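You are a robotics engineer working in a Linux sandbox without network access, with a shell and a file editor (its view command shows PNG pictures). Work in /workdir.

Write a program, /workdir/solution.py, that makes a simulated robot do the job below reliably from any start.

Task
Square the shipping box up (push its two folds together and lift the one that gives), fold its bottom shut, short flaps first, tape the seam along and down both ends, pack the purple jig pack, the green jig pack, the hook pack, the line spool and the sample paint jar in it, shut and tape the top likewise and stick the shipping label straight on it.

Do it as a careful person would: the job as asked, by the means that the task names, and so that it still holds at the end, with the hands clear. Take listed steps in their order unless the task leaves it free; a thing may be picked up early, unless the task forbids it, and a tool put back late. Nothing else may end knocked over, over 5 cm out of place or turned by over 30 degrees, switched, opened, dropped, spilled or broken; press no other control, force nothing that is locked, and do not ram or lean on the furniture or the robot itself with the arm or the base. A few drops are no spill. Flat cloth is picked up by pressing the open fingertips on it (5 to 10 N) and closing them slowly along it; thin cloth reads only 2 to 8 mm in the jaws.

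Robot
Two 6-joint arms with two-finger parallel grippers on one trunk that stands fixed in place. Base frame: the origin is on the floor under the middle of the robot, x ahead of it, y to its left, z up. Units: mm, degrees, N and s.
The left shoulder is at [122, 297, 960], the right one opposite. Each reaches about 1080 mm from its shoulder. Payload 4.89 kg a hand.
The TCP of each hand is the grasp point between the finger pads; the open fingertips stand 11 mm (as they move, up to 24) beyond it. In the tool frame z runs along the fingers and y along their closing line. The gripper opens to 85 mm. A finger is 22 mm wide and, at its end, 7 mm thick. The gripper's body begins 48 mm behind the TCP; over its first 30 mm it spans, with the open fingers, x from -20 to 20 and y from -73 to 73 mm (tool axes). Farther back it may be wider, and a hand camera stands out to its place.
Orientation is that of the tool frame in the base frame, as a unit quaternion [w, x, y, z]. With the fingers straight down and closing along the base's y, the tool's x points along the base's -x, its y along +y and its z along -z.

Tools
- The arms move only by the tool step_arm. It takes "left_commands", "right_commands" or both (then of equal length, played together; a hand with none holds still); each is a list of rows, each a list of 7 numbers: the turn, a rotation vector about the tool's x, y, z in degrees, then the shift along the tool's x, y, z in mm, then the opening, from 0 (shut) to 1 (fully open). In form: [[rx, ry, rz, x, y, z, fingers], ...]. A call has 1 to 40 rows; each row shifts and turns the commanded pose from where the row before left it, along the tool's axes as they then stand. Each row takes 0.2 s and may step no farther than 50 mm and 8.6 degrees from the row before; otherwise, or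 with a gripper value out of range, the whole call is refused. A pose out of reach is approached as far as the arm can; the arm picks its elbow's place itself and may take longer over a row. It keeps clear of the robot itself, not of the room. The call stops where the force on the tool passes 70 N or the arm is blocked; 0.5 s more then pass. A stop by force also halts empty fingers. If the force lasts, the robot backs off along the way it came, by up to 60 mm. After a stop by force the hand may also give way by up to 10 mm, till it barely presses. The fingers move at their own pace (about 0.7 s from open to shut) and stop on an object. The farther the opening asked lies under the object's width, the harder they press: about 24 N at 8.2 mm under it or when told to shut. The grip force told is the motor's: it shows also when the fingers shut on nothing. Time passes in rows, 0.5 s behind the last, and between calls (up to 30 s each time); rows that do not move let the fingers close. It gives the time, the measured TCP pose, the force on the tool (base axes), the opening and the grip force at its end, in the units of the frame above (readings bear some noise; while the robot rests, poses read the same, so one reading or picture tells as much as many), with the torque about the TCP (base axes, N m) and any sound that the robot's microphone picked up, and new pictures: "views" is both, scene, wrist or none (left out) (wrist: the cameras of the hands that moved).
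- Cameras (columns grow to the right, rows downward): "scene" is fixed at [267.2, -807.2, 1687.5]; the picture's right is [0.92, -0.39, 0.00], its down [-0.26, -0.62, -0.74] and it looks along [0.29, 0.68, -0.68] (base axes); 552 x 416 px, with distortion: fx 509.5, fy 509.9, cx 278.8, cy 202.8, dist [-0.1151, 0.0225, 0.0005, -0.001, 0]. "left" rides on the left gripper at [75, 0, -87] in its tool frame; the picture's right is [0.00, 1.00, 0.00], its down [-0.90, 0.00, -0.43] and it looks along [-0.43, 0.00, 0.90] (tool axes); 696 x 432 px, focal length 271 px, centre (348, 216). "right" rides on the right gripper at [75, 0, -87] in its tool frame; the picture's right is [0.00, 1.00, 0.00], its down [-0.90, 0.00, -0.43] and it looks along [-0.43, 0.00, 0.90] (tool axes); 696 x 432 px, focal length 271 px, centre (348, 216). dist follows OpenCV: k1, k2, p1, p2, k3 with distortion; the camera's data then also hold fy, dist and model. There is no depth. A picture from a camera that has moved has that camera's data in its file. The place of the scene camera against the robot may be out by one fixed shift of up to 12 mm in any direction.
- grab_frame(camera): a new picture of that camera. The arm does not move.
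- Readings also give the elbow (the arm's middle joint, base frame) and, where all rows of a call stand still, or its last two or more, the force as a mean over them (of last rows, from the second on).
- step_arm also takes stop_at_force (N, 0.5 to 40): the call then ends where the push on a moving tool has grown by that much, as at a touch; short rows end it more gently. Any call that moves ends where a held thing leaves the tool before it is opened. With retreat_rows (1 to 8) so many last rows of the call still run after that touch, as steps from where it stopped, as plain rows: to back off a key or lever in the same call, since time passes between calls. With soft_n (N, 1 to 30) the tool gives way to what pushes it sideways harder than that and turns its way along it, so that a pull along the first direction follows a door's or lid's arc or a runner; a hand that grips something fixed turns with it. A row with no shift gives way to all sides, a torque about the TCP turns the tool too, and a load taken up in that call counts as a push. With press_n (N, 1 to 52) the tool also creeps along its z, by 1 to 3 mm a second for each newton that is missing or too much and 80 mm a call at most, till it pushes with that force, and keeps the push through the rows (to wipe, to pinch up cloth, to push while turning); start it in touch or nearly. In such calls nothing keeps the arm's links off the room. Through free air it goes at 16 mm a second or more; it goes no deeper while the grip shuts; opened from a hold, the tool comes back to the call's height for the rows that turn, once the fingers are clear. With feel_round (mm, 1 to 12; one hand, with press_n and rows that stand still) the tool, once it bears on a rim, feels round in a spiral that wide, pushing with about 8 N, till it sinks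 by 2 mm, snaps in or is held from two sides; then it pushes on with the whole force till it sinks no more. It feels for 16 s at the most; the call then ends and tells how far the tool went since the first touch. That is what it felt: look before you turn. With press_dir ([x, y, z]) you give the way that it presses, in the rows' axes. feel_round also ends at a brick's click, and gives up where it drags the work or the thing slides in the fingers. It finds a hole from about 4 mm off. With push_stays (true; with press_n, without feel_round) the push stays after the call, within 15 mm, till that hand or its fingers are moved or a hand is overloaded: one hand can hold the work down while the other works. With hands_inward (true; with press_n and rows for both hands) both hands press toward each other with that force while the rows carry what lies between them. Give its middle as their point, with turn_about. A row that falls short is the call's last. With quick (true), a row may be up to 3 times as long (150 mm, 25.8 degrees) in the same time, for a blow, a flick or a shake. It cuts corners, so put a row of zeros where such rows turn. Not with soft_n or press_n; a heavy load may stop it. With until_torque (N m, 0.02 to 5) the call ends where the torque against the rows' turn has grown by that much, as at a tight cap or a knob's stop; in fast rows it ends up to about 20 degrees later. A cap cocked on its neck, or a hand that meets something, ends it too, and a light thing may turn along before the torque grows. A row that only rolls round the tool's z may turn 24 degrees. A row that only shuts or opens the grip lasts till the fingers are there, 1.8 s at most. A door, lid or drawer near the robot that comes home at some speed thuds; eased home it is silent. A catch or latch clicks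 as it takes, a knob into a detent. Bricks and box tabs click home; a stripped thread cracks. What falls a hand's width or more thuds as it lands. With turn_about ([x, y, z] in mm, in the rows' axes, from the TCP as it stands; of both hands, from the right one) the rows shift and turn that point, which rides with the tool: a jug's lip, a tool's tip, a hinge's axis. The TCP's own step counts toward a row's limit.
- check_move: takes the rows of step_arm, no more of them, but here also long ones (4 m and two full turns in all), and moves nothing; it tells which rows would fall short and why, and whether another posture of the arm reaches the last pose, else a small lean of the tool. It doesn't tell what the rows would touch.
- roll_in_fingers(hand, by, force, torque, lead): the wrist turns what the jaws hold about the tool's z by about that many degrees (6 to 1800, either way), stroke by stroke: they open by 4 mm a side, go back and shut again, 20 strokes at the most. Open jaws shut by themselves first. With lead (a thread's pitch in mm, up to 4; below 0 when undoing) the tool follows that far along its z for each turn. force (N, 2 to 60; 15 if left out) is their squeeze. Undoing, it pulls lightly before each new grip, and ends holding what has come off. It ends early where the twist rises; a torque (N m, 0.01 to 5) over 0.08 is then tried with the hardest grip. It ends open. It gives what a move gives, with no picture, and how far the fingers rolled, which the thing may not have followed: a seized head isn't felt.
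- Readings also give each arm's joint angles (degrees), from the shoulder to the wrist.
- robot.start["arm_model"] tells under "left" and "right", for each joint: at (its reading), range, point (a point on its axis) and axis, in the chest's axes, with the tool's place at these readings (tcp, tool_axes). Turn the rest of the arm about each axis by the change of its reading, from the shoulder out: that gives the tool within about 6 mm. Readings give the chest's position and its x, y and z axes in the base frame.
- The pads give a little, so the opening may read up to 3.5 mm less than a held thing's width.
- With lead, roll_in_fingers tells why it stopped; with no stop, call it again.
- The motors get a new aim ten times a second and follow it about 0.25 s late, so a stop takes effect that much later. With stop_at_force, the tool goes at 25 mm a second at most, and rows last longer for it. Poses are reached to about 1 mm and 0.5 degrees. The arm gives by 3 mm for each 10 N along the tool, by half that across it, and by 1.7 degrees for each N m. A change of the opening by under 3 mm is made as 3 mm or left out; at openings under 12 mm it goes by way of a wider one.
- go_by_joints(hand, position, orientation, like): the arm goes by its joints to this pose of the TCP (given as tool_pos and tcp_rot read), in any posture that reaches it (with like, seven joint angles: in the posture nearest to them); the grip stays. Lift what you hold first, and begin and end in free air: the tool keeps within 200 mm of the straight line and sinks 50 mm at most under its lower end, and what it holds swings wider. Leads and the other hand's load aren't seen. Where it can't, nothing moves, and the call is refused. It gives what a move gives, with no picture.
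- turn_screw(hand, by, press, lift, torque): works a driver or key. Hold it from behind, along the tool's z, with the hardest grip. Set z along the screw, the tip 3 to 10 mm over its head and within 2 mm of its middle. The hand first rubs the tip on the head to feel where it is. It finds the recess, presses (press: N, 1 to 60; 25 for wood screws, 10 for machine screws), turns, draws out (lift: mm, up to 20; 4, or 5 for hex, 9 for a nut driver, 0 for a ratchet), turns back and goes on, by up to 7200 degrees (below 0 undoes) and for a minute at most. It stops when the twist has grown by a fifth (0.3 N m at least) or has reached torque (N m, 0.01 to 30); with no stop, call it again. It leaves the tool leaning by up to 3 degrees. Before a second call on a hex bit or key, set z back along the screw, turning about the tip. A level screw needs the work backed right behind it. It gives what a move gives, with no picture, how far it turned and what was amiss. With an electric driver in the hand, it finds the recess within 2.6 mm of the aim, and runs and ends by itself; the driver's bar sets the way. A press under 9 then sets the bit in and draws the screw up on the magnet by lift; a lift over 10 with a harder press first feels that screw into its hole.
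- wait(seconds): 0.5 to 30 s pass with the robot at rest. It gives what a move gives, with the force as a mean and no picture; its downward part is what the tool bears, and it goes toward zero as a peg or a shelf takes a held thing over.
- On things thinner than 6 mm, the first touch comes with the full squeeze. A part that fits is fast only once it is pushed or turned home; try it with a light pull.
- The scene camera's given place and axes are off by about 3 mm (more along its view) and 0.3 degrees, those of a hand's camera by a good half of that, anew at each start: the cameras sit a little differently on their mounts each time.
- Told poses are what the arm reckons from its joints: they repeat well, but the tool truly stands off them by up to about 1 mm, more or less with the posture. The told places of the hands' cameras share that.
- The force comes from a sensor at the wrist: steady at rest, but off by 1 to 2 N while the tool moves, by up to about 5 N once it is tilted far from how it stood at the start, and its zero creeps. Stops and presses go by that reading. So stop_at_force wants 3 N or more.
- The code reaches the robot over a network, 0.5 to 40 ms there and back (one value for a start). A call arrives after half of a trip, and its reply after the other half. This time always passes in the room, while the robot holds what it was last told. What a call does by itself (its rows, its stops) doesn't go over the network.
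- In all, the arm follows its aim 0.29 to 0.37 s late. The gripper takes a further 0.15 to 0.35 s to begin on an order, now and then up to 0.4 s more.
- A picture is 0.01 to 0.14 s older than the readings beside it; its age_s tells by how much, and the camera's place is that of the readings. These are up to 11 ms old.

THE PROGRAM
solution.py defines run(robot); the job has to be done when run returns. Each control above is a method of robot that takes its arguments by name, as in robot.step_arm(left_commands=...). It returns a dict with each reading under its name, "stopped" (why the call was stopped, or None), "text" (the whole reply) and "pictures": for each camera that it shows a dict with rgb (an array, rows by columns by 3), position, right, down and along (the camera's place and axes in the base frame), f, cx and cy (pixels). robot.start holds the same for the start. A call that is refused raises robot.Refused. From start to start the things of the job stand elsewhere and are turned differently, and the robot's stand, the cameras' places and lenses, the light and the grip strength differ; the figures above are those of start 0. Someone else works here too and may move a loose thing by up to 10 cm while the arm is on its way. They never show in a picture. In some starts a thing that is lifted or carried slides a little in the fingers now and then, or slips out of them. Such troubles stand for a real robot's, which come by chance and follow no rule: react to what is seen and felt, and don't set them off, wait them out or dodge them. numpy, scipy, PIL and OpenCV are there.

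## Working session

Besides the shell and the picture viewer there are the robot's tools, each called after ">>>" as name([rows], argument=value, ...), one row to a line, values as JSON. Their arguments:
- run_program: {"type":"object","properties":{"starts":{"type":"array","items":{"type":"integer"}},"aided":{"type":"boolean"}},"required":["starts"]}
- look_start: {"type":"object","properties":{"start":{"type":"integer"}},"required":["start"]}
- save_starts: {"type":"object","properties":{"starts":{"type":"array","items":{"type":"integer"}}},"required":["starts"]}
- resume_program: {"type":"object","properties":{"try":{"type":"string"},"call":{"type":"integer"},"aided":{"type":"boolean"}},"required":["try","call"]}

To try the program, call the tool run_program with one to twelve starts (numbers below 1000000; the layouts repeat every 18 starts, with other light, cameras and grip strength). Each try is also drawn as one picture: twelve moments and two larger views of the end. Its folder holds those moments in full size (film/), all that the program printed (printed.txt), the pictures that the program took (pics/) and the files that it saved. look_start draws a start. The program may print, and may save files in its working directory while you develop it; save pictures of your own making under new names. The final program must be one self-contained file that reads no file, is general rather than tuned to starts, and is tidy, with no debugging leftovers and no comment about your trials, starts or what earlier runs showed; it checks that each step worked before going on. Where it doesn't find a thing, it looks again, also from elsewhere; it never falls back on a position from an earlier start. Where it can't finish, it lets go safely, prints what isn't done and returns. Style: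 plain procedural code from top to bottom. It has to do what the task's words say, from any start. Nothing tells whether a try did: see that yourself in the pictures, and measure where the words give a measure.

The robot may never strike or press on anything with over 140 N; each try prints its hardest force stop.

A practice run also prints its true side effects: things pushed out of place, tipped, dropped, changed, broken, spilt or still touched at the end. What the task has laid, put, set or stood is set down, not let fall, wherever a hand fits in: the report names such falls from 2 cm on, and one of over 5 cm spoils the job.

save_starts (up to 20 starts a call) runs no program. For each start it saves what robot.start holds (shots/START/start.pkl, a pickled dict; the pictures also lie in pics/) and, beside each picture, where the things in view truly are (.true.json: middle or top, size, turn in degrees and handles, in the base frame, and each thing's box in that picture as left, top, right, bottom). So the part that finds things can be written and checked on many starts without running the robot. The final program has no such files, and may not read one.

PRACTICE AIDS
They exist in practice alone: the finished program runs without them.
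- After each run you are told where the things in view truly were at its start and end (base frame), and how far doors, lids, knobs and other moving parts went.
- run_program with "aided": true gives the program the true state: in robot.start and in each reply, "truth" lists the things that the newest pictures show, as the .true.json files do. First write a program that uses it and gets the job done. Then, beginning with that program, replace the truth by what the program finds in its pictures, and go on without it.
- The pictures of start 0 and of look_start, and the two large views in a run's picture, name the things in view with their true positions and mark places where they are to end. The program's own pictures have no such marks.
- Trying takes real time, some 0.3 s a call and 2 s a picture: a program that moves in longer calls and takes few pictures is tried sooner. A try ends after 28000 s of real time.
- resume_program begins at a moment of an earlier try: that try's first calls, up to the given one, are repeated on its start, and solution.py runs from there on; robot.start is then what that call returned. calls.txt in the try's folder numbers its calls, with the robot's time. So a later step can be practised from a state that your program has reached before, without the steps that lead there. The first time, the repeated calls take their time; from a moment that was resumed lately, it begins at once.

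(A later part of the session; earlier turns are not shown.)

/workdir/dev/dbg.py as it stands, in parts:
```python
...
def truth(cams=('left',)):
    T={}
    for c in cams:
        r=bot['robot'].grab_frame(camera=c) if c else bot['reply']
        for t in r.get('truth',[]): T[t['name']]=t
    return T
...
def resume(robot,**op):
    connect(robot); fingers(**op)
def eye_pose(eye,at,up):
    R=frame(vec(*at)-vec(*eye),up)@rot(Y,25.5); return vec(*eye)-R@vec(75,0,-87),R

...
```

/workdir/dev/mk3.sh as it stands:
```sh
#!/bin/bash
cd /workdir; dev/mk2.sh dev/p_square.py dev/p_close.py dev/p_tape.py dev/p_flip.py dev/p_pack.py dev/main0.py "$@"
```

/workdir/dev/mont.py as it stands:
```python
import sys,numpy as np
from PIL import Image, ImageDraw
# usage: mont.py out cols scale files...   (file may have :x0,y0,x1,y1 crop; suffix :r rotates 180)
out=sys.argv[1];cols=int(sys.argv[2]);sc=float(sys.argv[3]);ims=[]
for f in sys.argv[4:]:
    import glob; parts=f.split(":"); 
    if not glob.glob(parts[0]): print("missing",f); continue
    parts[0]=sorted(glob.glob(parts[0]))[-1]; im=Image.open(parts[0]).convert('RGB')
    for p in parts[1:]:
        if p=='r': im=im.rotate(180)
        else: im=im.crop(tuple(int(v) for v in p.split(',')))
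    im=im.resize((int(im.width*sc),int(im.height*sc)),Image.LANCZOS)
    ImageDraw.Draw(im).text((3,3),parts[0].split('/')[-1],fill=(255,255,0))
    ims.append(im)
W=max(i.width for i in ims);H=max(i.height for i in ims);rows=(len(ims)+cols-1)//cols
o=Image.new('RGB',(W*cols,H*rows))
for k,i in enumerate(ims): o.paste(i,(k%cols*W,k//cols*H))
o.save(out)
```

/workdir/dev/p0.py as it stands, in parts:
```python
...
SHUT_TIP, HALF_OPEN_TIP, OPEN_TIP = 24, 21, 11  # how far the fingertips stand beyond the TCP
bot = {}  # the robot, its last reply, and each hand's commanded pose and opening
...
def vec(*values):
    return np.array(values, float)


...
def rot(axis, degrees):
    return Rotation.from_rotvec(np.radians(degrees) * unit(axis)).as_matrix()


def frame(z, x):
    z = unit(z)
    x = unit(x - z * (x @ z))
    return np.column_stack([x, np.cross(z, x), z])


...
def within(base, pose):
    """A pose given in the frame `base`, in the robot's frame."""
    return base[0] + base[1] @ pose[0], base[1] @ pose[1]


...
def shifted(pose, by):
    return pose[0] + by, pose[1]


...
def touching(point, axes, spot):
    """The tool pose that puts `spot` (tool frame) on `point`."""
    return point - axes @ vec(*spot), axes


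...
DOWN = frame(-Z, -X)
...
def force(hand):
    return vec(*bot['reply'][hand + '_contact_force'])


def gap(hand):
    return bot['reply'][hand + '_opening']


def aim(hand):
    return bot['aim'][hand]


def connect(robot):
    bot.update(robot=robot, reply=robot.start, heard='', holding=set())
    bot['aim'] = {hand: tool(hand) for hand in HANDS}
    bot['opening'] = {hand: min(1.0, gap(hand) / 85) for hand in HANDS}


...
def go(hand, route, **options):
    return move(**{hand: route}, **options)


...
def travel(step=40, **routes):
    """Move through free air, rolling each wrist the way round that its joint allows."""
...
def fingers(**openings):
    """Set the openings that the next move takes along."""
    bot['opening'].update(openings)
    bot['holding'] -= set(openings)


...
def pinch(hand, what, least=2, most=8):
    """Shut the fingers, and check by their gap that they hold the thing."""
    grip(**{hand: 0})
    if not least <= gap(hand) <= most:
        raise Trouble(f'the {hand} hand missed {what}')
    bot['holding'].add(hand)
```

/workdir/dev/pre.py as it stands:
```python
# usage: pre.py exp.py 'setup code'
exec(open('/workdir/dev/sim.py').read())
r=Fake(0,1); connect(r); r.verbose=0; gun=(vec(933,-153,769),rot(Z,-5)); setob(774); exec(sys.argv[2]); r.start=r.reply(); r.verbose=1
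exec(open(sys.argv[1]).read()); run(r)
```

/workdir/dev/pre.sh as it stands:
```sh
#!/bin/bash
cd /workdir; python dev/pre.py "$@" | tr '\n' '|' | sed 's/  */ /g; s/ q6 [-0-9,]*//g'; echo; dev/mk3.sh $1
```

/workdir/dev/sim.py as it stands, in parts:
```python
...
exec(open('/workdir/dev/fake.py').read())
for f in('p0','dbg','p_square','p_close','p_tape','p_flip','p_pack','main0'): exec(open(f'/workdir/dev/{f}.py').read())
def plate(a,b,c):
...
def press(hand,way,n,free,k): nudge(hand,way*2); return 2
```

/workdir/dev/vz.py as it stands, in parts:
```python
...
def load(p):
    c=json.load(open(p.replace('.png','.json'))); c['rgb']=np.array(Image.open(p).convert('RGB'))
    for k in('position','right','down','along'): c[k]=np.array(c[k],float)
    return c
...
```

>>> resume_program(try="038_start0", call=68, aided=true)

```text
start 0: the program crashed; ended at 354 s after 98 calls; force stops 0; side effects: none; picture: runs/047_start0/film.png
truly, at the start (base frame, mm): shipping box middle [774.0, 290.0, 742.0], turned -90.0 degrees; jig pack middle [697.0, 589.0, 754.0], turned 168.0 degrees; shipping box inside top [734.0, 290.0, 833.0], turned -90.0 degrees; jig pack middle [698.0, 499.0, 754.0], turned -4.0 degrees; hook pack middle [681.0, -78.0, 752.0], turned -58.0 degrees; line spool middle [656.0, -291.0, 752.0], turned 163.0 degrees; sample paint jar middle [837.0, 708.0, 767.0], turned 7.0 degrees; shipping label middle [909.0, 542.0, 815.0], turned -121.0 degrees; shipping box left bottom flap middle [687.0, 320.0, 749.0], turned to 0.0 degrees (shut 90.0, open 0.0); shipping box front bottom flap middle [683.0, 290.0, 742.0], turned to 0.0 degrees (shut 90.0, open 0.0); shipping box back bottom flap middle [683.0, 110.0, 752.0],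 turned to 0.0 degrees (shut 90.0, open 0.0); shipping box right bottom flap middle [687.0, 80.0, 745.0], turned to -0.0 degrees (shut 90.0, open 0.0); shipping box left wall middle [774.0, 320.0, 749.0], turned to 2.0 degrees (shut 90.0, open 0.0); label feeder middle [924.0, 533.0, 777.0], turned -121.0 degrees; shipping box right wall middle [774.0, 80.0, 745.0], turned to 2.0 degrees (shut 90.0, open 0.0); shipping box back wall middle [774.0, 110.0, 752.0], turned to 178.0 degrees (shut 90.0, open 0.0)
truly, at the end (base frame, mm): shipping box middle [726.0, 31.0, 787.0], turned 167.0 degrees; line spool middle [663.0, -245.0, 767.0], turned -170.0 degrees; sample paint jar middle [837.0, 708.0, 767.0], turned 7.0 degrees; shipping label middle [909.0, 542.0, 815.0], turned -121.0 degrees; shipping box front top flap middle [726.0, 32.0, 879.0], turned to 1.2 degrees (shut 90.0, open 0.0); red tape gun middle [933.0, -154.0, 769.0], turned -6.0 degrees; shipping box front bottom flap middle [736.0, 75.0, 742.0], turned to 90.2 degrees (shut 90.0, open 0.0); shipping box right top flap middle [625.0, 148.0, 875.0], turned to 0.0 degrees (shut 90.0, open 0.0); shipping box left top flap middle [862.0, 93.0, 875.0], turned to 0.0 degrees (shut 90.0, open 0.0); shipping box back top flap middle [762.0, 210.0, 879.0], turned to 0.7 degrees (shut 90.0, open 0.0); shipping box right wall middle [625.0, 149.0, 787.0], turned to 87.9 degrees (shut 90.0, open 0.0); shipping box left wall middle [863.0, 93.0, 787.0], turned to 87.9 degrees (shut 90.0, open 0.0); shipping box back wall middle [762.0, 211.0, 787.0], turned to 92.1 degrees (shut 90.0, open 0.0); label feeder middle [924.0, 533.0, 777.0], turned -121.0 degrees
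truly, parts that move: shipping box left bottom flap turns from 90 (shut) to 0 (open) degrees: 0 at the start, 0 to 90 on the way, 89.9 at the end; shipping box front bottom flap turns from 90 (shut) to 0 (open) degrees: 0 at the start, 0 to 90.2 on the way, 90.2 at the end; shipping box back bottom flap turns from 90 (shut) to 0 (open) degrees: 0 at the start, 0 to 90.3 on the way, 90.2 at the end; shipping box right bottom flap turns from 90 (shut) to 0 (open) degrees: -0 at the start, -0 to 90 on the way, 89.9 at the end; shipping box left wall turns from 90 (shut) to 0 (open) degrees: 2 at the start, 2 to 87.9 on the way, 87.9 at the end; shipping box right wall turns from 90 (shut) to 0 (open) degrees: 2 at the start, 2 to 87.9 on the way, 87.9 at the end; shipping box back wall turns from 90 (shut) to 0 (open) degrees: 178 at the start, 92.1 to 178 on the way, 92.1 at the end; shipping box left top flap turns from 90 (shut) to 0 (open) degrees: 0 at the start, 0 to 0 on the way, 0 at the end
eeze t=246.3 lF[5, 11, -3]o60 rF[-2, -11, 0]o61 fw[726, 31, 876]t90 bB:90 th:88 fB:90 in[744, 121, 916]y-11 lB:90 rB:90 
turned t=250.6 lF[3, 12, 0]o60 rF[-5, -13, -1]o60  
  ! stopped in row 4 (left hand): the held thing left the tool; the commanded pose is now the measured one
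let go t=255.2 lF[-1, -1, 1]o59 rF[-1, -1, 0]o60 fw[725, 31, 863]t88 bB:90 th:88 fB:90 lB:90 rB:90 
squeeze t=260.8 lF[5, 12, -4]o60 rF[0, -11, 2]o61 fw[726, 32, 865]t88 bB:90 th:88 fB:90 lB:90 rB:90 
turned t=265.1 lF[-1, 12, 2]o60 rF[-1, -13, -2]o61  
  ! stopped in row 4 (right hand): the held thing left the tool; the commanded pose is now the measured one
let go t=269.6 lF[-1, -1, 1]o59 rF[-1, -1, -1]o60 fw[726, 31, 787]t90 bB:90 th:88 fB:90 lB:90 rB:90 
over t=269.6 lF[-1, -1, 1]o59 rF[-1, -1, -1]o60 fw[726, 31, 787]t90 bB:90 th:88 fB:90 lB:90 rB:90 
box 744.0 121.0 -12.0 False
  ! stopped in row 6 (left hand): the force on the tool changed by as much as was asked; the commanded pose now lies on the row's line, as far along as the tool got
purple jig pack True [0. 0. 0.] [-1. -1.  1.] 49.3
  ! stopped in row 6 (left hand): the force on the tool changed by as much as was asked; the commanded pose now lies on the row's line, as far along as the tool got
green jig pack True [-0. -1.  1.] [-1. -0.  1.] 49.3
  ! stopped in row 8 (right hand): the force on the tool changed by as much as was asked; the commanded pose now lies on the row's line, as far along as the tool got
hook pack True [ 0. -0. -0.] [-1. -0.  1.] 41.3
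  ! stopped in row 12 (right hand): the held thing left the tool; the commanded pose is now the measured one
Traceback (most recent call last):
  File "solution.py", line 639, in run
    pack(n,(vec(x,y,740),rot(Z,a)),box)
    ~~~~^^^^^^^^^^^^^^^^^^^^^^^^^^^^^^^
  File "solution.py", line 606, in pack
    travel(**{hand: [at_height(take, carry), at_height(put, carry)]}, step=30)
    ~~~~~~^^^^^^^^^^^^^^^^^^^^^^^^^^^^^^^^^^^^^^^^^^^^^^^^^^^^^^^^^^^^^^^^^^^^
  File "solution.py", line 206, in travel
    move(**dense, step=45, turn=8.5)
    ~~~~^^^^^^^^^^^^^^^^^^^^^^^^^^^^
  File "solution.py", line 166, in move
    raise Slipped(why)
<run_path>.Slipped: stopped in row 12 (right hand): the held thing left the tool; the commanded pose is now the measured one
```

```bash
cd /workdir && grep -v "^  !" runs/047_start0/printed.txt | head -14 | cut -c1-170; python dev/mont.py /tmp/m.png 2 1.6 "runs/047_start0/film/10_*.png:250,100,552,380" "runs/047_start0/film/11_*.png:250,100,552,380"; tail -5 runs/047_start0/calls.txt
```

```text
start [ 1.  1. -5.] [ 310. -280.   75.] (array([-1.,  1.,  0.]), 23.7) 
3.8@0.0 7.0@6.0 far [ 7. -0. -5.] [132.   0. -61.] (array([-1.,  2.,  0.]), 23.7) 
up [ 4. -2. -5.] [130.  -1. -11.] (array([-1.,  3.,  0.]), 23.7) heard: rip, rip
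6.7@0.0 6.7@0.6 8.0@1.3 top [ 1. -1.  3.] [72.  0.  9.] (array([-1.,  2.,  0.]), 23.7) heard: ripheard: rip
11.0@0.0 19.2@3.8 brace t=186.6 lF[-2, -1, 19]o47 rF[0, 0, 4]o24   rip
mid [ 1. -1.  2.] [ 4. -0.  8.] (array([-1.,  3., -0.]), 23.7) heard: rip, rip, rip
end [ 2. -1.  2.] [-117.   -1.    6.] (array([-1.,  2.,  0.]), 23.7) heard: rip, rip, rip
2.1@0.0 7.1@4.9 round [-7. -0. -4.] [-131.    1.  -17.] (array([ 0., -1.,  2.]), 23.0) heard: rip
down [-6. -0. -4.] [-131.    1.  -63.] (array([ 0., -2.,  2.]), 23.7) heard: rip
cut [-8. -0. -1.] [-140.    2.  -58.] (array([-0., -1.,  2.]), 23.7) heard: snap
away [ 0. -0. -5.] [ -62. -220.   78.] (array([-0., -1.,  2.]), 23.7) 
taped t=214.7 lF[0, -1, 0]o45 rF[0, 0, -5]o24 fw[725, 31, 876]t90 bB:90 th:88 fB:90 in[744, 121, 916]y-12 lB:90 rB:90 
back (array([-0., -1.,  2.]), 23.7)
back (array([-0., -1.,  2.]), 23.7)
162 341.4 s step_arm
163 347.9 s step_arm
164 349.4 s step_arm
165 351.6 s step_arm
166 354.5 s step_arm
```

View /tmp/m.png

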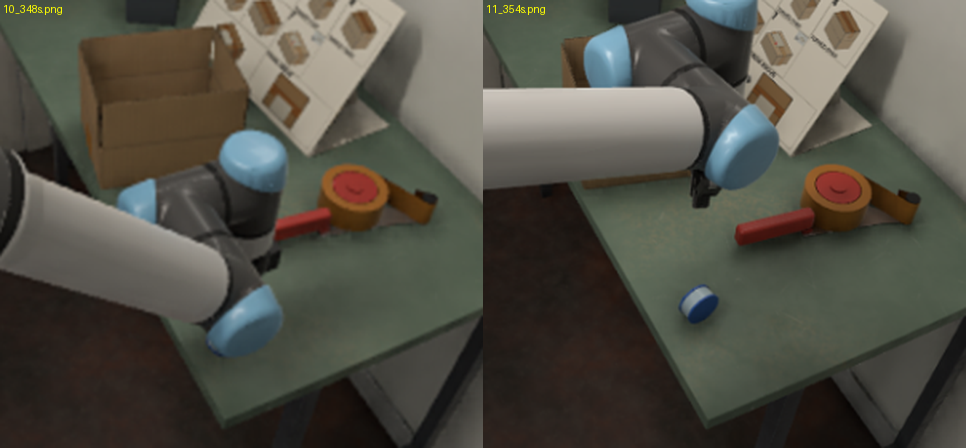

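```bash
cd /workdir
cat > dev/truths.py <<'EOF'
import json,glob
def truths(n):
    T={}
    for f in glob.glob(f'/workdir/shots/{n}/pics/*.true.json'):
        d=json.load(open(f)); d=d if isinstance(d,list) else d.get('things',[])
        for t in d:
            k=t['name']
            if k in T and T[k]['centre']!=t.get('centre',T[k]['centre']): k+='2'
            if 'centre' in t: T.setdefault(k,t)
    return T
EOF
python - <<'EOF'
exec(open('/workdir/dev/truths.py').read())
names=set()
for n in range(18):
    T=truths(n); names|=set(T)
    f=lambda k:(' '.join(f'{v:.0f}' for v in (*T[k]['centre'][:2],T[k]['yaw'])) if k in T else '-')
    print(n,'|',f('shipping label'),'|',f('label feeder'),'| box',f('shipping box'),'| gun',f('red tape gun'),'| leaf',f('shipping leaflet'))
print(sorted(n for n in names if 'box' not in n))
EOF
```

```text
0 | 909 542 -121 | 924 533 -121 | box 774 290 -90 | gun - | leaf -
1 | 907 498 -87 | - | box - | gun - | leaf -
2 | 830 459 -102 | 848 455 -102 | box 774 240 -90 | gun - | leaf -
3 | 890 503 -71 | 907 509 -71 | box 824 290 -90 | gun - | leaf -
4 | 840 456 -86 | - | box 824 240 -90 | gun - | leaf -
5 | 933 467 -112 | - | box 824 240 -90 | gun - | leaf -
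6 | 922 509 -93 | - | box - | gun - | leaf -
7 | 915 456 -91 | 933 456 -91 | box 824 240 -90 | gun - | leaf -
8 | 907 512 -107 | - | box - | gun - | leaf -
9 | 912 580 -84 | - | box - | gun - | leaf -
10 | 843 487 -84 | - | box 824 240 -90 | gun - | leaf -
11 | 905 451 -102 | 923 448 -102 | box 824 240 -90 | gun - | leaf -
12 | 942 517 -76 | - | box 824 290 -90 | gun - | leaf -
13 | 875 513 -97 | 893 511 -97 | box 824 290 -90 | gun - | leaf -
14 | 954 488 -79 | - | box 834 238 -94 | gun - | leaf -
15 | 898 456 -100 | - | box 774 240 -90 | gun - | leaf -
16 | 882 483 -71 | - | box 824 240 -90 | gun - | leaf -
17 | 886 487 -79 | - | box - | gun - | leaf -
['hook pack', 'jig pack', 'jig pack2', 'label feeder', 'line spool', 'sample paint jar', 'shipping label']
```

```bash
cd /workdir && cat > dev/e35.py <<'EOF'
def lab(tag,cams=('right',)):
    t=truth(cams).get('shipping label'); print(tag,t and (t['centre'],t['size'],t['yaw'],t['tilt'],t['foot_top_z']),force('left').round(),gap('left'),bot['heard']); bot['heard']=''
def run(robot):
    connect(robot)
    L=(vec(909,542,815),rot(Z,-31))
    def grasp(label,beta,back=0):
        axes=rot(Y,beta)@frame(X,Y)
        return within(label,touching(vec(-50-back,0,0),axes,(0,0,SHUT_TIP)))
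    travel(left=eye_pose((800,480,1150),(800,480,740),-X),right=eye_pose((800,-80,1150),(800,-80,740),-X))
    truth(('left','right'))
    travel(left=eye_pose((860,570,1000),(880,560,815),-X)); lab('above',('left',))
    fingers(left=0.25)
    travel(left=[shifted(grasp(L,20,70),110*Z),grasp(L,20,40)],right=eye_pose((900,330,960),(860,570,815),Z))
    go('left',grasp(L,20),step=10); lab('before',('right','left'))
    pinch('left','the label',-1,5); lab('pinched')
    go('left',shifted(grasp(L,20),15*Z),step=4); lab('15')
    go('left',shifted(grasp(L,20,15),45*Z),step=4); lab('45')
    go('left',shifted(grasp(L,20,40),90*Z),step=8); lab('90')
    go('left',shifted(grasp(L,35,40),90*Z),step=8); lab('tilt',('right','left'))
EOF
dev/pre.sh dev/e35.py "pass"
```

```text
 call 1 l+r DL=-30 DR=-87| call 2 l DL=-37 DR=-87|above None [0. 0. 0.] 85.0 | call 3 l+r DL=-24 DR=-206 q5r=17| call 4 l DR=-206 q5r=18|before None [0. 0. 0.] 21.25 | call 5 l DR=-206 q5r=18|pinched None [0. 0. 0.] 0.0 | call 6 l DR=-206 q5r=18|15 None [0. 0. 0.] 0.0 | call 7 l DR=-206 q5r=18|45 None [0. 0. 0.] 0.0 | call 8 l DR=-206 q5r=18|90 None [0. 0. 0.] 0.0 | call 9 l DR=-206 q5r=18|tilt None [0. 0. 0.] 0.0 |
```

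```bash
cd /workdir && python - <<'EOF'
s=open('dev/e35.py').read()
s=s.replace("travel(left=eye_pose((800,480,1150),(800,480,740),-X),right=eye_pose((800,-80,1150),(800,-80,740),-X))","travel(left=(vec(720,450,1060),DOWN),right=(vec(720,-100,1060),DOWN))")
s=s.replace("eye_pose((860,570,1000),(880,560,815),-X)","(vec(880,560,930),rot(Z,-31)@DOWN)")
s=s.replace("eye_pose((900,330,960),(860,570,815),Z)","eye_pose((760,270,930),(870,560,840),-Z)")
open('dev/e35.py','w').write(s)
EOF
dev/pre.sh dev/e35.py "pass"
```

```text
above None [0. 0. 0.] 85.0 | call 3 l+r DR=-25| call 4 l DR=-25|before None [0. 0. 0.] 21.25 | call 5 l DR=-25|pinched None [0. 0. 0.] 0.0 | call 6 l DR=-25|15 None [0. 0. 0.] 0.0 | call 7 l DR=-25|45 None [0. 0. 0.] 0.0 | call 8 l DR=-25|90 None [0. 0. 0.] 0.0 | call 9 l DR=-25|tilt None [0. 0. 0.] 0.0 |
```

```bash
cd /workdir && sed -i 's/eye_pose((760,270,930),(870,560,840),-Z)/eye_pose((730,250,920),(870,560,840),-Z)/' dev/e35.py && dev/pre.sh dev/e35.py "pass"
```

```text
above None [0. 0. 0.] 85.0 |before None [0. 0. 0.] 21.25 |pinched None [0. 0. 0.] 0.0 |15 None [0. 0. 0.] 0.0 |45 None [0. 0. 0.] 0.0 |90 None [0. 0. 0.] 0.0 |tilt None [0. 0. 0.] 0.0 |
```

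>>> run_program(starts=[0], aided=true)

```text
start 0: the program ran to its end; ended at 21 s after 20 calls; force stops 0; side effects: wo label is still touched; picture: runs/048_start0/film.png
truly, at the start (base frame, mm): shipping box middle [774.0, 290.0, 742.0], turned -90.0 degrees; jig pack middle [697.0, 589.0, 754.0], turned 168.0 degrees; shipping box inside top [734.0, 290.0, 833.0], turned -90.0 degrees; jig pack middle [698.0, 499.0, 754.0], turned -4.0 degrees; hook pack middle [681.0, -78.0, 752.0], turned -58.0 degrees; line spool middle [656.0, -291.0, 752.0], turned 163.0 degrees; sample paint jar middle [837.0, 708.0, 767.0], turned 7.0 degrees; shipping label middle [909.0, 542.0, 815.0], turned -121.0 degrees; shipping box left bottom flap middle [687.0, 320.0, 749.0], turned to 0.0 degrees (shut 90.0, open 0.0); shipping box front bottom flap middle [683.0, 290.0, 742.0], turned to 0.0 degrees (shut 90.0, open 0.0); shipping box back bottom flap middle [683.0, 110.0, 752.0], turned to 0.0 degrees (shut 90.0, open 0.0); shipping box right bottom flap middle [687.0, 80.0, 745.0], turned to -0.0 degrees (shut 90.0, open 0.0); shipping box left wall middle [774.0, 320.0, 749.0], turned to 2.0 degrees (shut 90.0, open 0.0); label feeder middle [924.0, 533.0, 777.0], turned -121.0 degrees; shipping box right wall middle [774.0, 80.0, 745.0], turned to 2.0 degrees (shut 90.0, open 0.0); shipping box back wall middle [774.0, 110.0, 752.0], turned to 178.0 degrees (shut 90.0, open 0.0)
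truly, at the end (base frame, mm): shipping box middle [774.0, 290.0, 742.0], turned -90.0 degrees; jig pack middle [697.0, 589.0, 754.0], turned 168.0 degrees; jig pack middle [698.0, 499.0, 754.0], turned -4.0 degrees; hook pack middle [681.0, -78.0, 752.0], turned -58.0 degrees; line spool middle [656.0, -291.0, 752.0], turned 163.0 degrees; sample paint jar middle [837.0, 708.0, 767.0], turned 7.0 degrees; shipping label middle [857.0, 573.0, 867.0], turned -121.0 degrees; shipping box left wall middle [774.0, 320.0, 749.0], turned to 2.0 degrees (shut 90.0, open 0.0); label feeder middle [924.0, 533.0, 777.0], turned -121.0 degrees; shipping box left top flap middle [861.0, 320.0, 749.0], turned to 0.0 degrees (shut 90.0, open 0.0); shipping box left bottom flap middle [687.0, 320.0, 749.0], turned to 0.0 degrees (shut 90.0, open 0.0); shipping box front top flap middle [865.0, 290.0, 742.0], turned to 0.0 degrees (shut 90.0, open 0.0); shipping box front bottom flap middle [683.0, 290.0, 742.0], turned to 0.0 degrees (shut 90.0, open 0.0); spare tape roll middle [947.0, 700.0, 764.0], turned -90.0 degrees; shipping box back wall middle [774.0, 110.0, 752.0], turned to 178.0 degrees (shut 90.0, open 0.0); shipping box back top flap middle [865.0, 110.0, 752.0], turned to 0.0 degrees (shut 90.0, open 0.0)
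truly, parts that move: shipping box left bottom flap turns from 90 (shut) to 0 (open) degrees: 0 at the start, 0 to 0 on the way, 0 at the end; shipping box front bottom flap turns from 90 (shut) to 0 (open) degrees: 0 at the start, 0 to 0 on the way, 0 at the end; shipping box back bottom flap turns from 90 (shut) to 0 (open) degrees: 0 at the start, 0 to 0 on the way, 0 at the end; shipping box right bottom flap turns from 90 (shut) to 0 (open) degrees: -0 at the start, -0 to -0 on the way, -0 at the end; shipping box left wall turns from 90 (shut) to 0 (open) degrees: 2 at the start, 2 to 2 on the way, 2 at the end; shipping box right wall turns from 90 (shut) to 0 (open) degrees: 2 at the start, 2 to 2 on the way, 2 at the end; shipping box back wall turns from 90 (shut) to 0 (open) degrees: 178 at the start, 178 to 178 on the way, 178 at the end; shipping box left top flap turns from 90 (shut) to 0 (open) degrees: 0 at the start, 0 to 0 on the way, 0 at the end
above ([909.0, 542.0, 815.0], [92.0, 130.0, 0.0], -121.0, 0, [815.0, 816.0]) [-1. -0.  0.] 85.1 
before ([909.0, 542.0, 815.0], [92.0, 130.0, 0.0], -121.0, 0, [815.0, 816.0]) [ 2. -1. -5.] 21.1 
pinched ([909.0, 542.0, 819.0], [92.0, 130.0, 0.0], -121.0, 0, [815.0, 823.0]) [ 5. -1.  3.] 2.9 
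15 ([907.0, 542.0, 825.0], [92.0, 130.0, 0.0], -121.0, 7, [815.0, 836.0]) [ 2.  0. -5.] 0.3 
45 ([891.0, 552.0, 841.0], [92.0, 130.0, 0.0], -121.0, 26, [815.0, 866.0]) [ 3. -1. -5.] 0.3 
90 ([863.0, 569.0, 874.0], [92.0, 130.0, 0.0], -121.0, 40, [837.0, 911.0]) [ 3. -0. -5.] 0.3 
tilt ([857.0, 573.0, 867.0], [92.0, 130.0, 0.0], -121.0, 52, [819.0, 915.0]) [ 2. -1. -4.] 0.3
```

```bash
cd /workdir && ls runs/048_start0/pics | grep png | tr '\n' ' '; P=runs/048_start0/pics; F=($(ls $P/*.png)); python dev/mont.py /tmp/m.png 2 1 ${F[3]} ${F[4]} ${F[5]} ${F[7]}; R=($(ls $P/*right.png)); python dev/mont.py /tmp/m2.png 3 2 $(for f in ${R[@]:2}; do echo $f:220,100,480,290; done)
```

```text
000_left.png 000_right.png 000_scene.png 002_left.png 003_right.png 006_left.png 010_right.png 011_left.png 013_right.png 015_right.png 018_right.png 020_right.png 022_right.png 023_left.png 
```

```bash
cd /workdir && P=runs/048_start0/pics; python dev/mont.py /tmp/m.png 2 1 $P/002_left.png $P/003_right.png $P/006_left.png $P/023_left.png; python dev/mont.py /tmp/m2.png 3 2 $(for f in 010 013 015 018 020 022; do echo $P/${f}_right.png:250,130,450,290:r; done)
```

```text
(no output)
```

View /tmp/m.png

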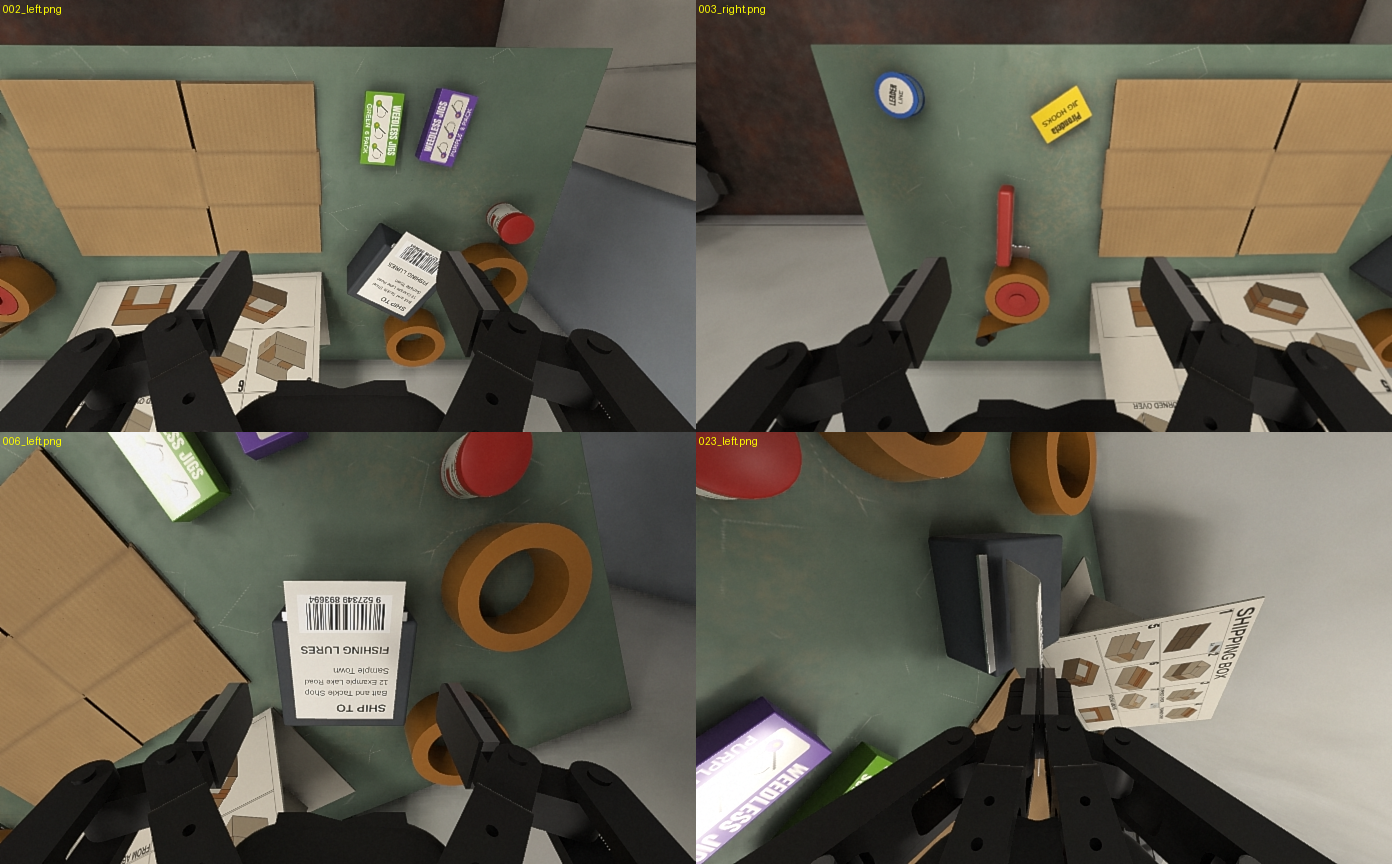

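View /tmp/m2.png

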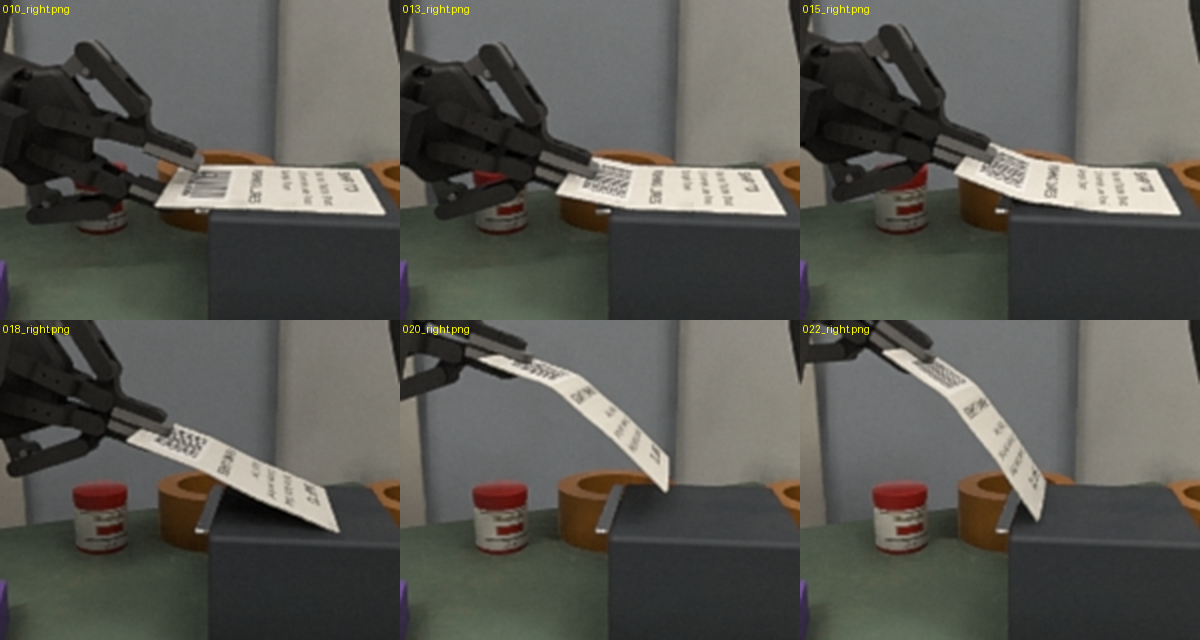

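```bash
cd /workdir && cat > dev/p_label.py <<'EOF'

# ---------------------------------------------------------------- labelling
# A label's frame lies in its middle, with x from the barcode end to the other.

def label_grip(label, slope, ahead=0, up=0):
    """The left hand's pinch on the label's near end, with the fingers sloping down."""
    return within(label, touching(vec(ahead - 50, 0, up), rot(Y, slope) @ frame(X, Y), (0, 0, SHUT_TIP)))


def take_label(label):
    fingers(left=0.25)
    travel(left=[label_grip(label, 20, -70, 110), label_grip(label, 20, -40)])
    go('left', label_grip(label, 20), step=10)
    pinch('left', 'the label', -1, 5)
    go('left', [label_grip(label, 20, -2, 15), label_grip(label, 20, -15, 45), label_grip(label, 20, -40, 110)], step=8)


def stick_label(place):
    def dab(along, z):
        return within(place, touching(vec(along, 0, z), rot(X, 15) @ rot(Z, 0) @ DOWN, (0, 0, SHUT_TIP)))

    travel(left=[label_grip(place, 20, 28, 130), label_grip(place, 20, 28, 80)], step=20)
    lab('over')
    go('left', [label_grip(place, 20, 28, 70), label_grip(place, 22, 11, 47)], step=5)
    lab('touch')
    go('left', [label_grip(place, 27, 5, 27), label_grip(place, 32, 4, 16)], step=5)
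    lab('laid')
    fingers(right=0)
    travel(right=[shifted(dab(20, 60), vec(0, -120, 60)), dab(20, 40), dab(20, 8)])
    free = force('right')
    go('right', dab(20, -1), step=4)
    press('right', -Z, 8, free, 2.5)
    lab('held', ('left',))
    fingers(left=0.17)
    go('left', label_grip(place, 32, 4, 19))
    lab('open', ('left',))
    go('left', [label_grip(place, 32, -30, 26), label_grip(place, 32, -70, 60)], step=6)
    lab('out', ('left',))
    go('right', dab(20, 20))
    lab('free', ('left',))
    for along in (-45, 0, 45):
        go('right', [dab(along, 20), dab(along, -3)], step=8)
        lab('dab', ('left',))
        go('right', dab(along, 20))
EOF
cat >> dev/dbg.py <<'EOF'
def lab(tag,cams=('right',)):
    t=truth(cams).get('shipping label'); print(tag,t and (t['centre'],t['yaw'],t['tilt'],t['foot_top_z']),force('left').round(),force('right').round(),gap('left'),bot['heard']); bot['heard']=''
EOF
sed -i 's#dev/p_pack.py#dev/p_pack.py dev/p_label.py#' dev/mk3.sh; sed -i "s/'p_pack','main0'/'p_pack','p_label','main0'/" dev/sim.py
cat > dev/e36.py <<'EOF'
def run(robot):
    resume(robot,left=0,right=1)
    place=(vec(774,130,754),rot(Z,-12))
    travel(right=eye_pose((760,-90,880),(760,130,780),-Z),left=[shifted(aim('left'),60*Z),label_grip(place,20,28,200)])
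    stick_label(place)
    travel(right=eye_pose((760,-90,880),(760,130,780),-Z)); lab('end')
EOF
dev/pre.sh dev/e36.py "r.T={'left':label_grip((vec(909,542,815),rot(Z,-31)),35,-40,90),'right':eye_pose((730,250,920),(870,560,840),-Z)}"; tail -1 runs/048_start0/calls.txt
```

```text
over None [0. 0. 0.] [0. 0. 0.] 0.0 |touch None [0. 0. 0.] [0. 0. 0.] 0.0 |laid None [0. 0. 0.] [0. 0. 0.] 0.0 | call 5 r hh=20| call 6 r hh=15| call 7 r hh=14|held None [0. 0. 0.] [0. 0. 0.] 0.0 | call 8 l hh=12|open None [0. 0. 0.] [0. 0. 0.] 14.450000000000001 | call 9 l hh=17|out None [0. 0. 0.] [0. 0. 0.] 14.450000000000001 |free None [0. 0. 0.] [0. 0. 0.] 14.450000000000001 | call 11 r hh=6|dab None [0. 0. 0.] [0. 0. 0.] 14.450000000000001 | call 12 r hh=14| call 13 r hh=21|dab None [0. 0. 0.] [0. 0. 0.] 14.450000000000001 |dab None [0. 0. 0.] [0. 0. 0.] 14.450000000000001 |end None [0. 0. 0.] [0. 0. 0.] 14.450000000000001 |
20 21.2 s grab_frame
```

```bash
cd /workdir && sed -i 's/rot(X, 15) @ rot(Z, 0) @ DOWN/rot(X, 20) @ rot(Z, 80) @ DOWN/; s/label_grip(place, 32, -70, 60)\], step=6)/label_grip(place, 32, -100, 70)], step=6)/' dev/p_label.py; dev/pre.sh dev/e36.py "r.T={'left':label_grip((vec(909,542,815),rot(Z,-31)),35,-40,90),'right':eye_pose((730,250,920),(870,560,840),-Z)}" | tr '|' '\n' | grep call
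```

```text
(no output)
```

>>> resume_program(try="048_start0", call=20, aided=true)

```text
start 0: the program ran to its end; ended at 55 s after 27 calls; force stops 0; side effects: none; picture: runs/049_start0/film.png
truly, at the start (base frame, mm): shipping box middle [774.0, 290.0, 742.0], turned -90.0 degrees; jig pack middle [697.0, 589.0, 754.0], turned 168.0 degrees; shipping box inside top [734.0, 290.0, 833.0], turned -90.0 degrees; jig pack middle [698.0, 499.0, 754.0], turned -4.0 degrees; hook pack middle [681.0, -78.0, 752.0], turned -58.0 degrees; line spool middle [656.0, -291.0, 752.0], turned 163.0 degrees; sample paint jar middle [837.0, 708.0, 767.0], turned 7.0 degrees; shipping label middle [909.0, 542.0, 815.0], turned -121.0 degrees; shipping box left bottom flap middle [687.0, 320.0, 749.0], turned to 0.0 degrees (shut 90.0, open 0.0); shipping box front bottom flap middle [683.0, 290.0, 742.0], turned to 0.0 degrees (shut 90.0, open 0.0); shipping box back bottom flap middle [683.0, 110.0, 752.0], turned to 0.0 degrees (shut 90.0, open 0.0); shipping box right bottom flap middle [687.0, 80.0, 745.0], turned to -0.0 degrees (shut 90.0, open 0.0); shipping box left wall middle [774.0, 320.0, 749.0], turned to 2.0 degrees (shut 90.0, open 0.0); label feeder middle [924.0, 533.0, 777.0], turned -121.0 degrees; shipping box right wall middle [774.0, 80.0, 745.0], turned to 2.0 degrees (shut 90.0, open 0.0); shipping box back wall middle [774.0, 110.0, 752.0], turned to 178.0 degrees (shut 90.0, open 0.0)
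truly, at the end (base frame, mm): shipping box middle [774.0, 292.0, 742.0], turned -91.0 degrees; jig pack middle [697.0, 589.0, 754.0], turned 168.0 degrees; shipping box inside top [735.0, 292.0, 833.0], turned -91.0 degrees; jig pack middle [698.0, 499.0, 754.0], turned -4.0 degrees; hook pack middle [681.0, -78.0, 752.0], turned -58.0 degrees; line spool middle [656.0, -291.0, 752.0], turned 163.0 degrees; sample paint jar middle [837.0, 708.0, 767.0], turned 7.0 degrees; shipping label middle [774.0, 132.0, 754.0], turned -103.0 degrees; shipping box back bottom flap middle [681.0, 113.0, 752.0], turned to 0.0 degrees (shut 90.0, open 0.0); shipping box right wall middle [772.0, 81.0, 745.0], turned to 2.0 degrees (shut 90.0, open 0.0); shipping box back wall middle [772.0, 112.0, 752.0], turned to 178.0 degrees (shut 90.0, open 0.0); shipping box right bottom flap middle [685.0, 82.0, 745.0], turned to 0.0 degrees (shut 90.0, open 0.0); shipping box right top flap middle [859.0, 81.0, 745.0], turned to 0.0 degrees (shut 90.0, open 0.0); shipping box front bottom flap middle [683.0, 292.0, 742.0], turned to 0.0 degrees (shut 90.0, open 0.0); shipping box back top flap middle [864.0, 111.0, 752.0], turned to 0.1 degrees (shut 90.0, open 0.0); shipping box left bottom flap middle [687.0, 323.0, 749.0], turned to 0.1 degrees (shut 90.0, open 0.0)
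truly, parts that move: shipping box left bottom flap turns from 90 (shut) to 0 (open) degrees: 0 at the start, 0 to 0.1 on the way, 0.1 at the end; shipping box front bottom flap turns from 90 (shut) to 0 (open) degrees: 0 at the start, 0 to 0 on the way, 0 at the end; shipping box back bottom flap turns from 90 (shut) to 0 (open) degrees: 0 at the start, 0 to 0 on the way, 0 at the end; shipping box right bottom flap turns from 90 (shut) to 0 (open) degrees: -0 at the start, -0 to -0 on the way, 0 at the end; shipping box left wall turns from 90 (shut) to 0 (open) degrees: 2 at the start, 2 to 2 on the way, 2 at the end; shipping box right wall turns from 90 (shut) to 0 (open) degrees: 2 at the start, 2 to 2.2 on the way, 2 at the end; shipping box back wall turns from 90 (shut) to 0 (open) degrees: 178 at the start, 177.8 to 178 on the way, 178 at the end; shipping box left top flap turns from 90 (shut) to 0 (open) degrees: 0 at the start, 0 to 0 on the way, 0 at the end
over ([789.0, 127.0, 802.0], -102.0, 40, [765.0, 840.0]) [ 4. -1. -5.] [-0. -1. -0.] 0.3 
touch ([780.0, 129.0, 781.0], -102.0, 27, [754.0, 807.0]) [ 3. -1. -5.] [-0. -1. -0.] 0.3 
laid ([777.0, 130.0, 766.0], -102.0, 0, [754.0, 778.0]) [ 3. -1. -5.] [-0. -1. -0.] 0.3 
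7.6@0.0 held ([777.0, 130.0, 765.0], -102.0, 2, [752.0, 779.0]) [ 3. -2. -6.] [-3. -2.  7.] 0.3 
open ([775.0, 130.0, 763.0], -103.0, 2, [750.0, 775.0]) [ 3. -1. -5.] [-2. -1.  5.] 14.7 
out ([773.0, 131.0, 753.0], -103.0, 2, [750.0, 755.0]) [ 3. -1. -5.] [-2. -1.  5.] 14.7 
free ([773.0, 131.0, 754.0], -103.0, 0, [754.0, 754.0]) [ 3. -1. -4.] [-0. -1. -1.] 14.7 
dab ([773.0, 131.0, 753.0], -103.0, 2, [750.0, 755.0]) [ 3. -1. -4.] [-2. -2. 10.] 14.7 
dab ([773.0, 131.0, 753.0], -103.0, 2, [750.0, 755.0]) [ 3. -0. -5.] [-3. -2.  8.] 14.7 
dab ([774.0, 131.0, 753.0], -103.0, 2, [750.0, 755.0]) [ 2. -1. -4.] [-2. -1.  8.] 14.7 
end ([774.0, 132.0, 754.0], -103.0, 0, [754.0, 754.0]) [ 2. -1. -5.] [-1. -1. -1.] 14.7
```

```bash
cd /workdir && P=runs/049_start0/pics; R=($(ls $P/*right.png)); echo ${#R[@]}; python dev/mont.py /tmp/m2.png 2 1.5 $(for f in ${R[@]: -4}; do echo $f:150,90,550,330:r; done)
```

```text
4
```

View /tmp/m2.png

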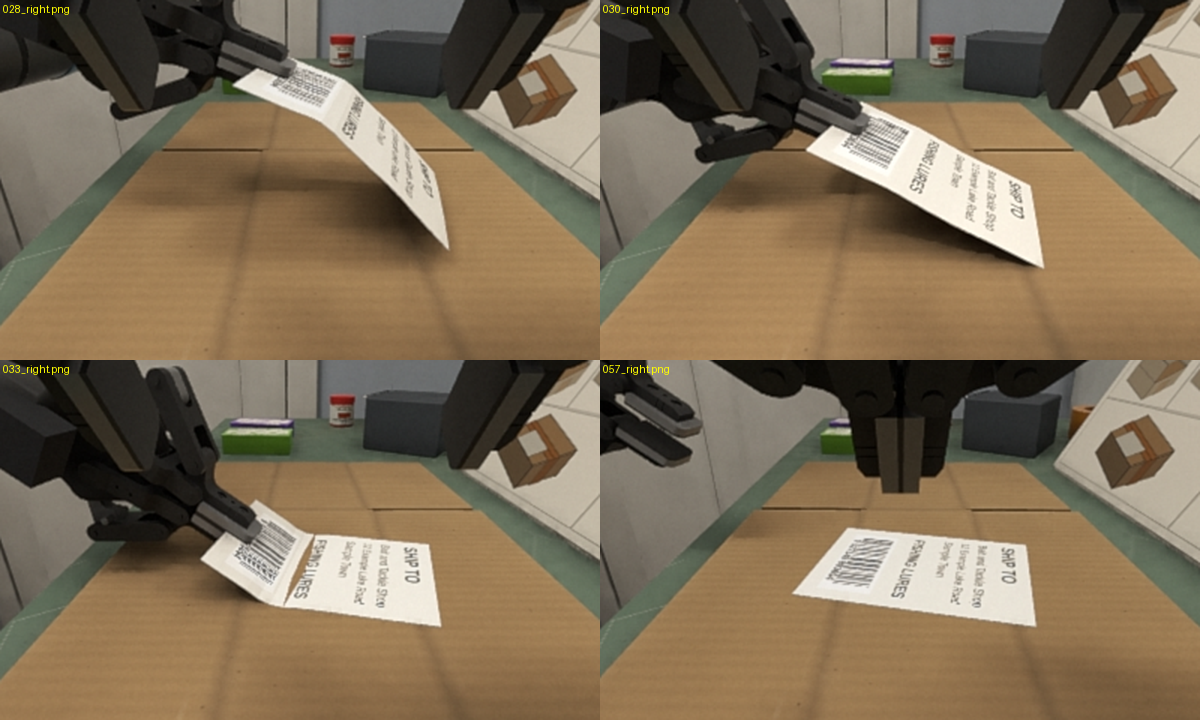

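```bash
cd /workdir
python dev/mont.py /tmp/m.png 4 0.5 $(for n in 0 1 2 3 4 5 6 7; do echo shots/$n/pics/000_left.png shots/$n/pics/000_right.png; done)
```

```text
(no output)
```

View /tmp/m.png

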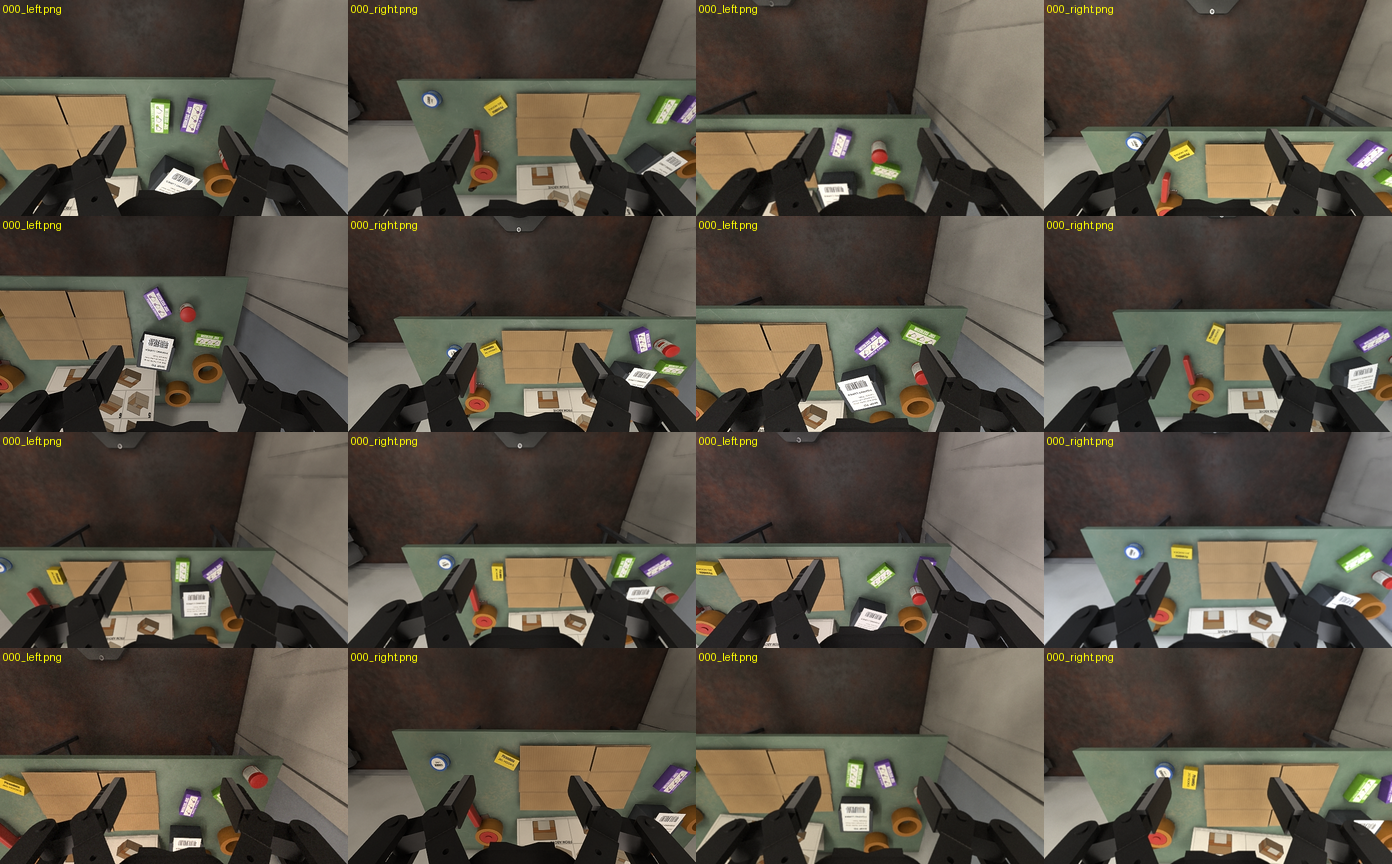

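>>> save_starts(starts=[100,101,102,103,104,105,106,107,108,109,110,111,112,113,114,115,116,117])

```text
shots/100: start.pkl, pics/000_scene.true.json, pics/000_right.true.json, pics/000_left.true.json
shots/101: start.pkl, pics/000_scene.true.json, pics/000_right.true.json, pics/000_left.true.json
shots/102: start.pkl, pics/000_scene.true.json, pics/000_right.true.json, pics/000_left.true.json
shots/103: start.pkl, pics/000_scene.true.json, pics/000_right.true.json, pics/000_left.true.json
shots/104: start.pkl, pics/000_scene.true.json, pics/000_right.true.json, pics/000_left.true.json
shots/105: start.pkl, pics/000_scene.true.json, pics/000_right.true.json, pics/000_left.true.json
shots/106: start.pkl, pics/000_scene.true.json, pics/000_right.true.json, pics/000_left.true.json
shots/107: start.pkl, pics/000_scene.true.json, pics/000_right.true.json, pics/000_left.true.json
shots/108: start.pkl, pics/000_scene.true.json, pics/000_right.true.json, pics/000_left.true.json
shots/109: start.pkl, pics/000_scene.true.json, pics/000_right.true.json, pics/000_left.true.json
shots/110: start.pkl, pics/000_scene.true.json, pics/000_right.true.json, pics/000_left.true.json
shots/111: start.pkl, pics/000_scene.true.json, pics/000_right.true.json, pics/000_left.true.json
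shots/112: start.pkl, pics/000_scene.true.json, pics/000_right.true.json, pics/000_left.true.json
shots/113: start.pkl, pics/000_scene.true.json, pics/000_right.true.json, pics/000_left.true.json
shots/114: start.pkl, pics/000_scene.true.json, pics/000_right.true.json, pics/000_left.true.json
shots/115: start.pkl, pics/000_scene.true.json, pics/000_right.true.json, pics/000_left.true.json
shots/116: start.pkl, pics/000_scene.true.json, pics/000_right.true.json, pics/000_left.true.json
shots/117: start.pkl, pics/000_scene.true.json, pics/000_right.true.json, pics/000_left.true.json
```

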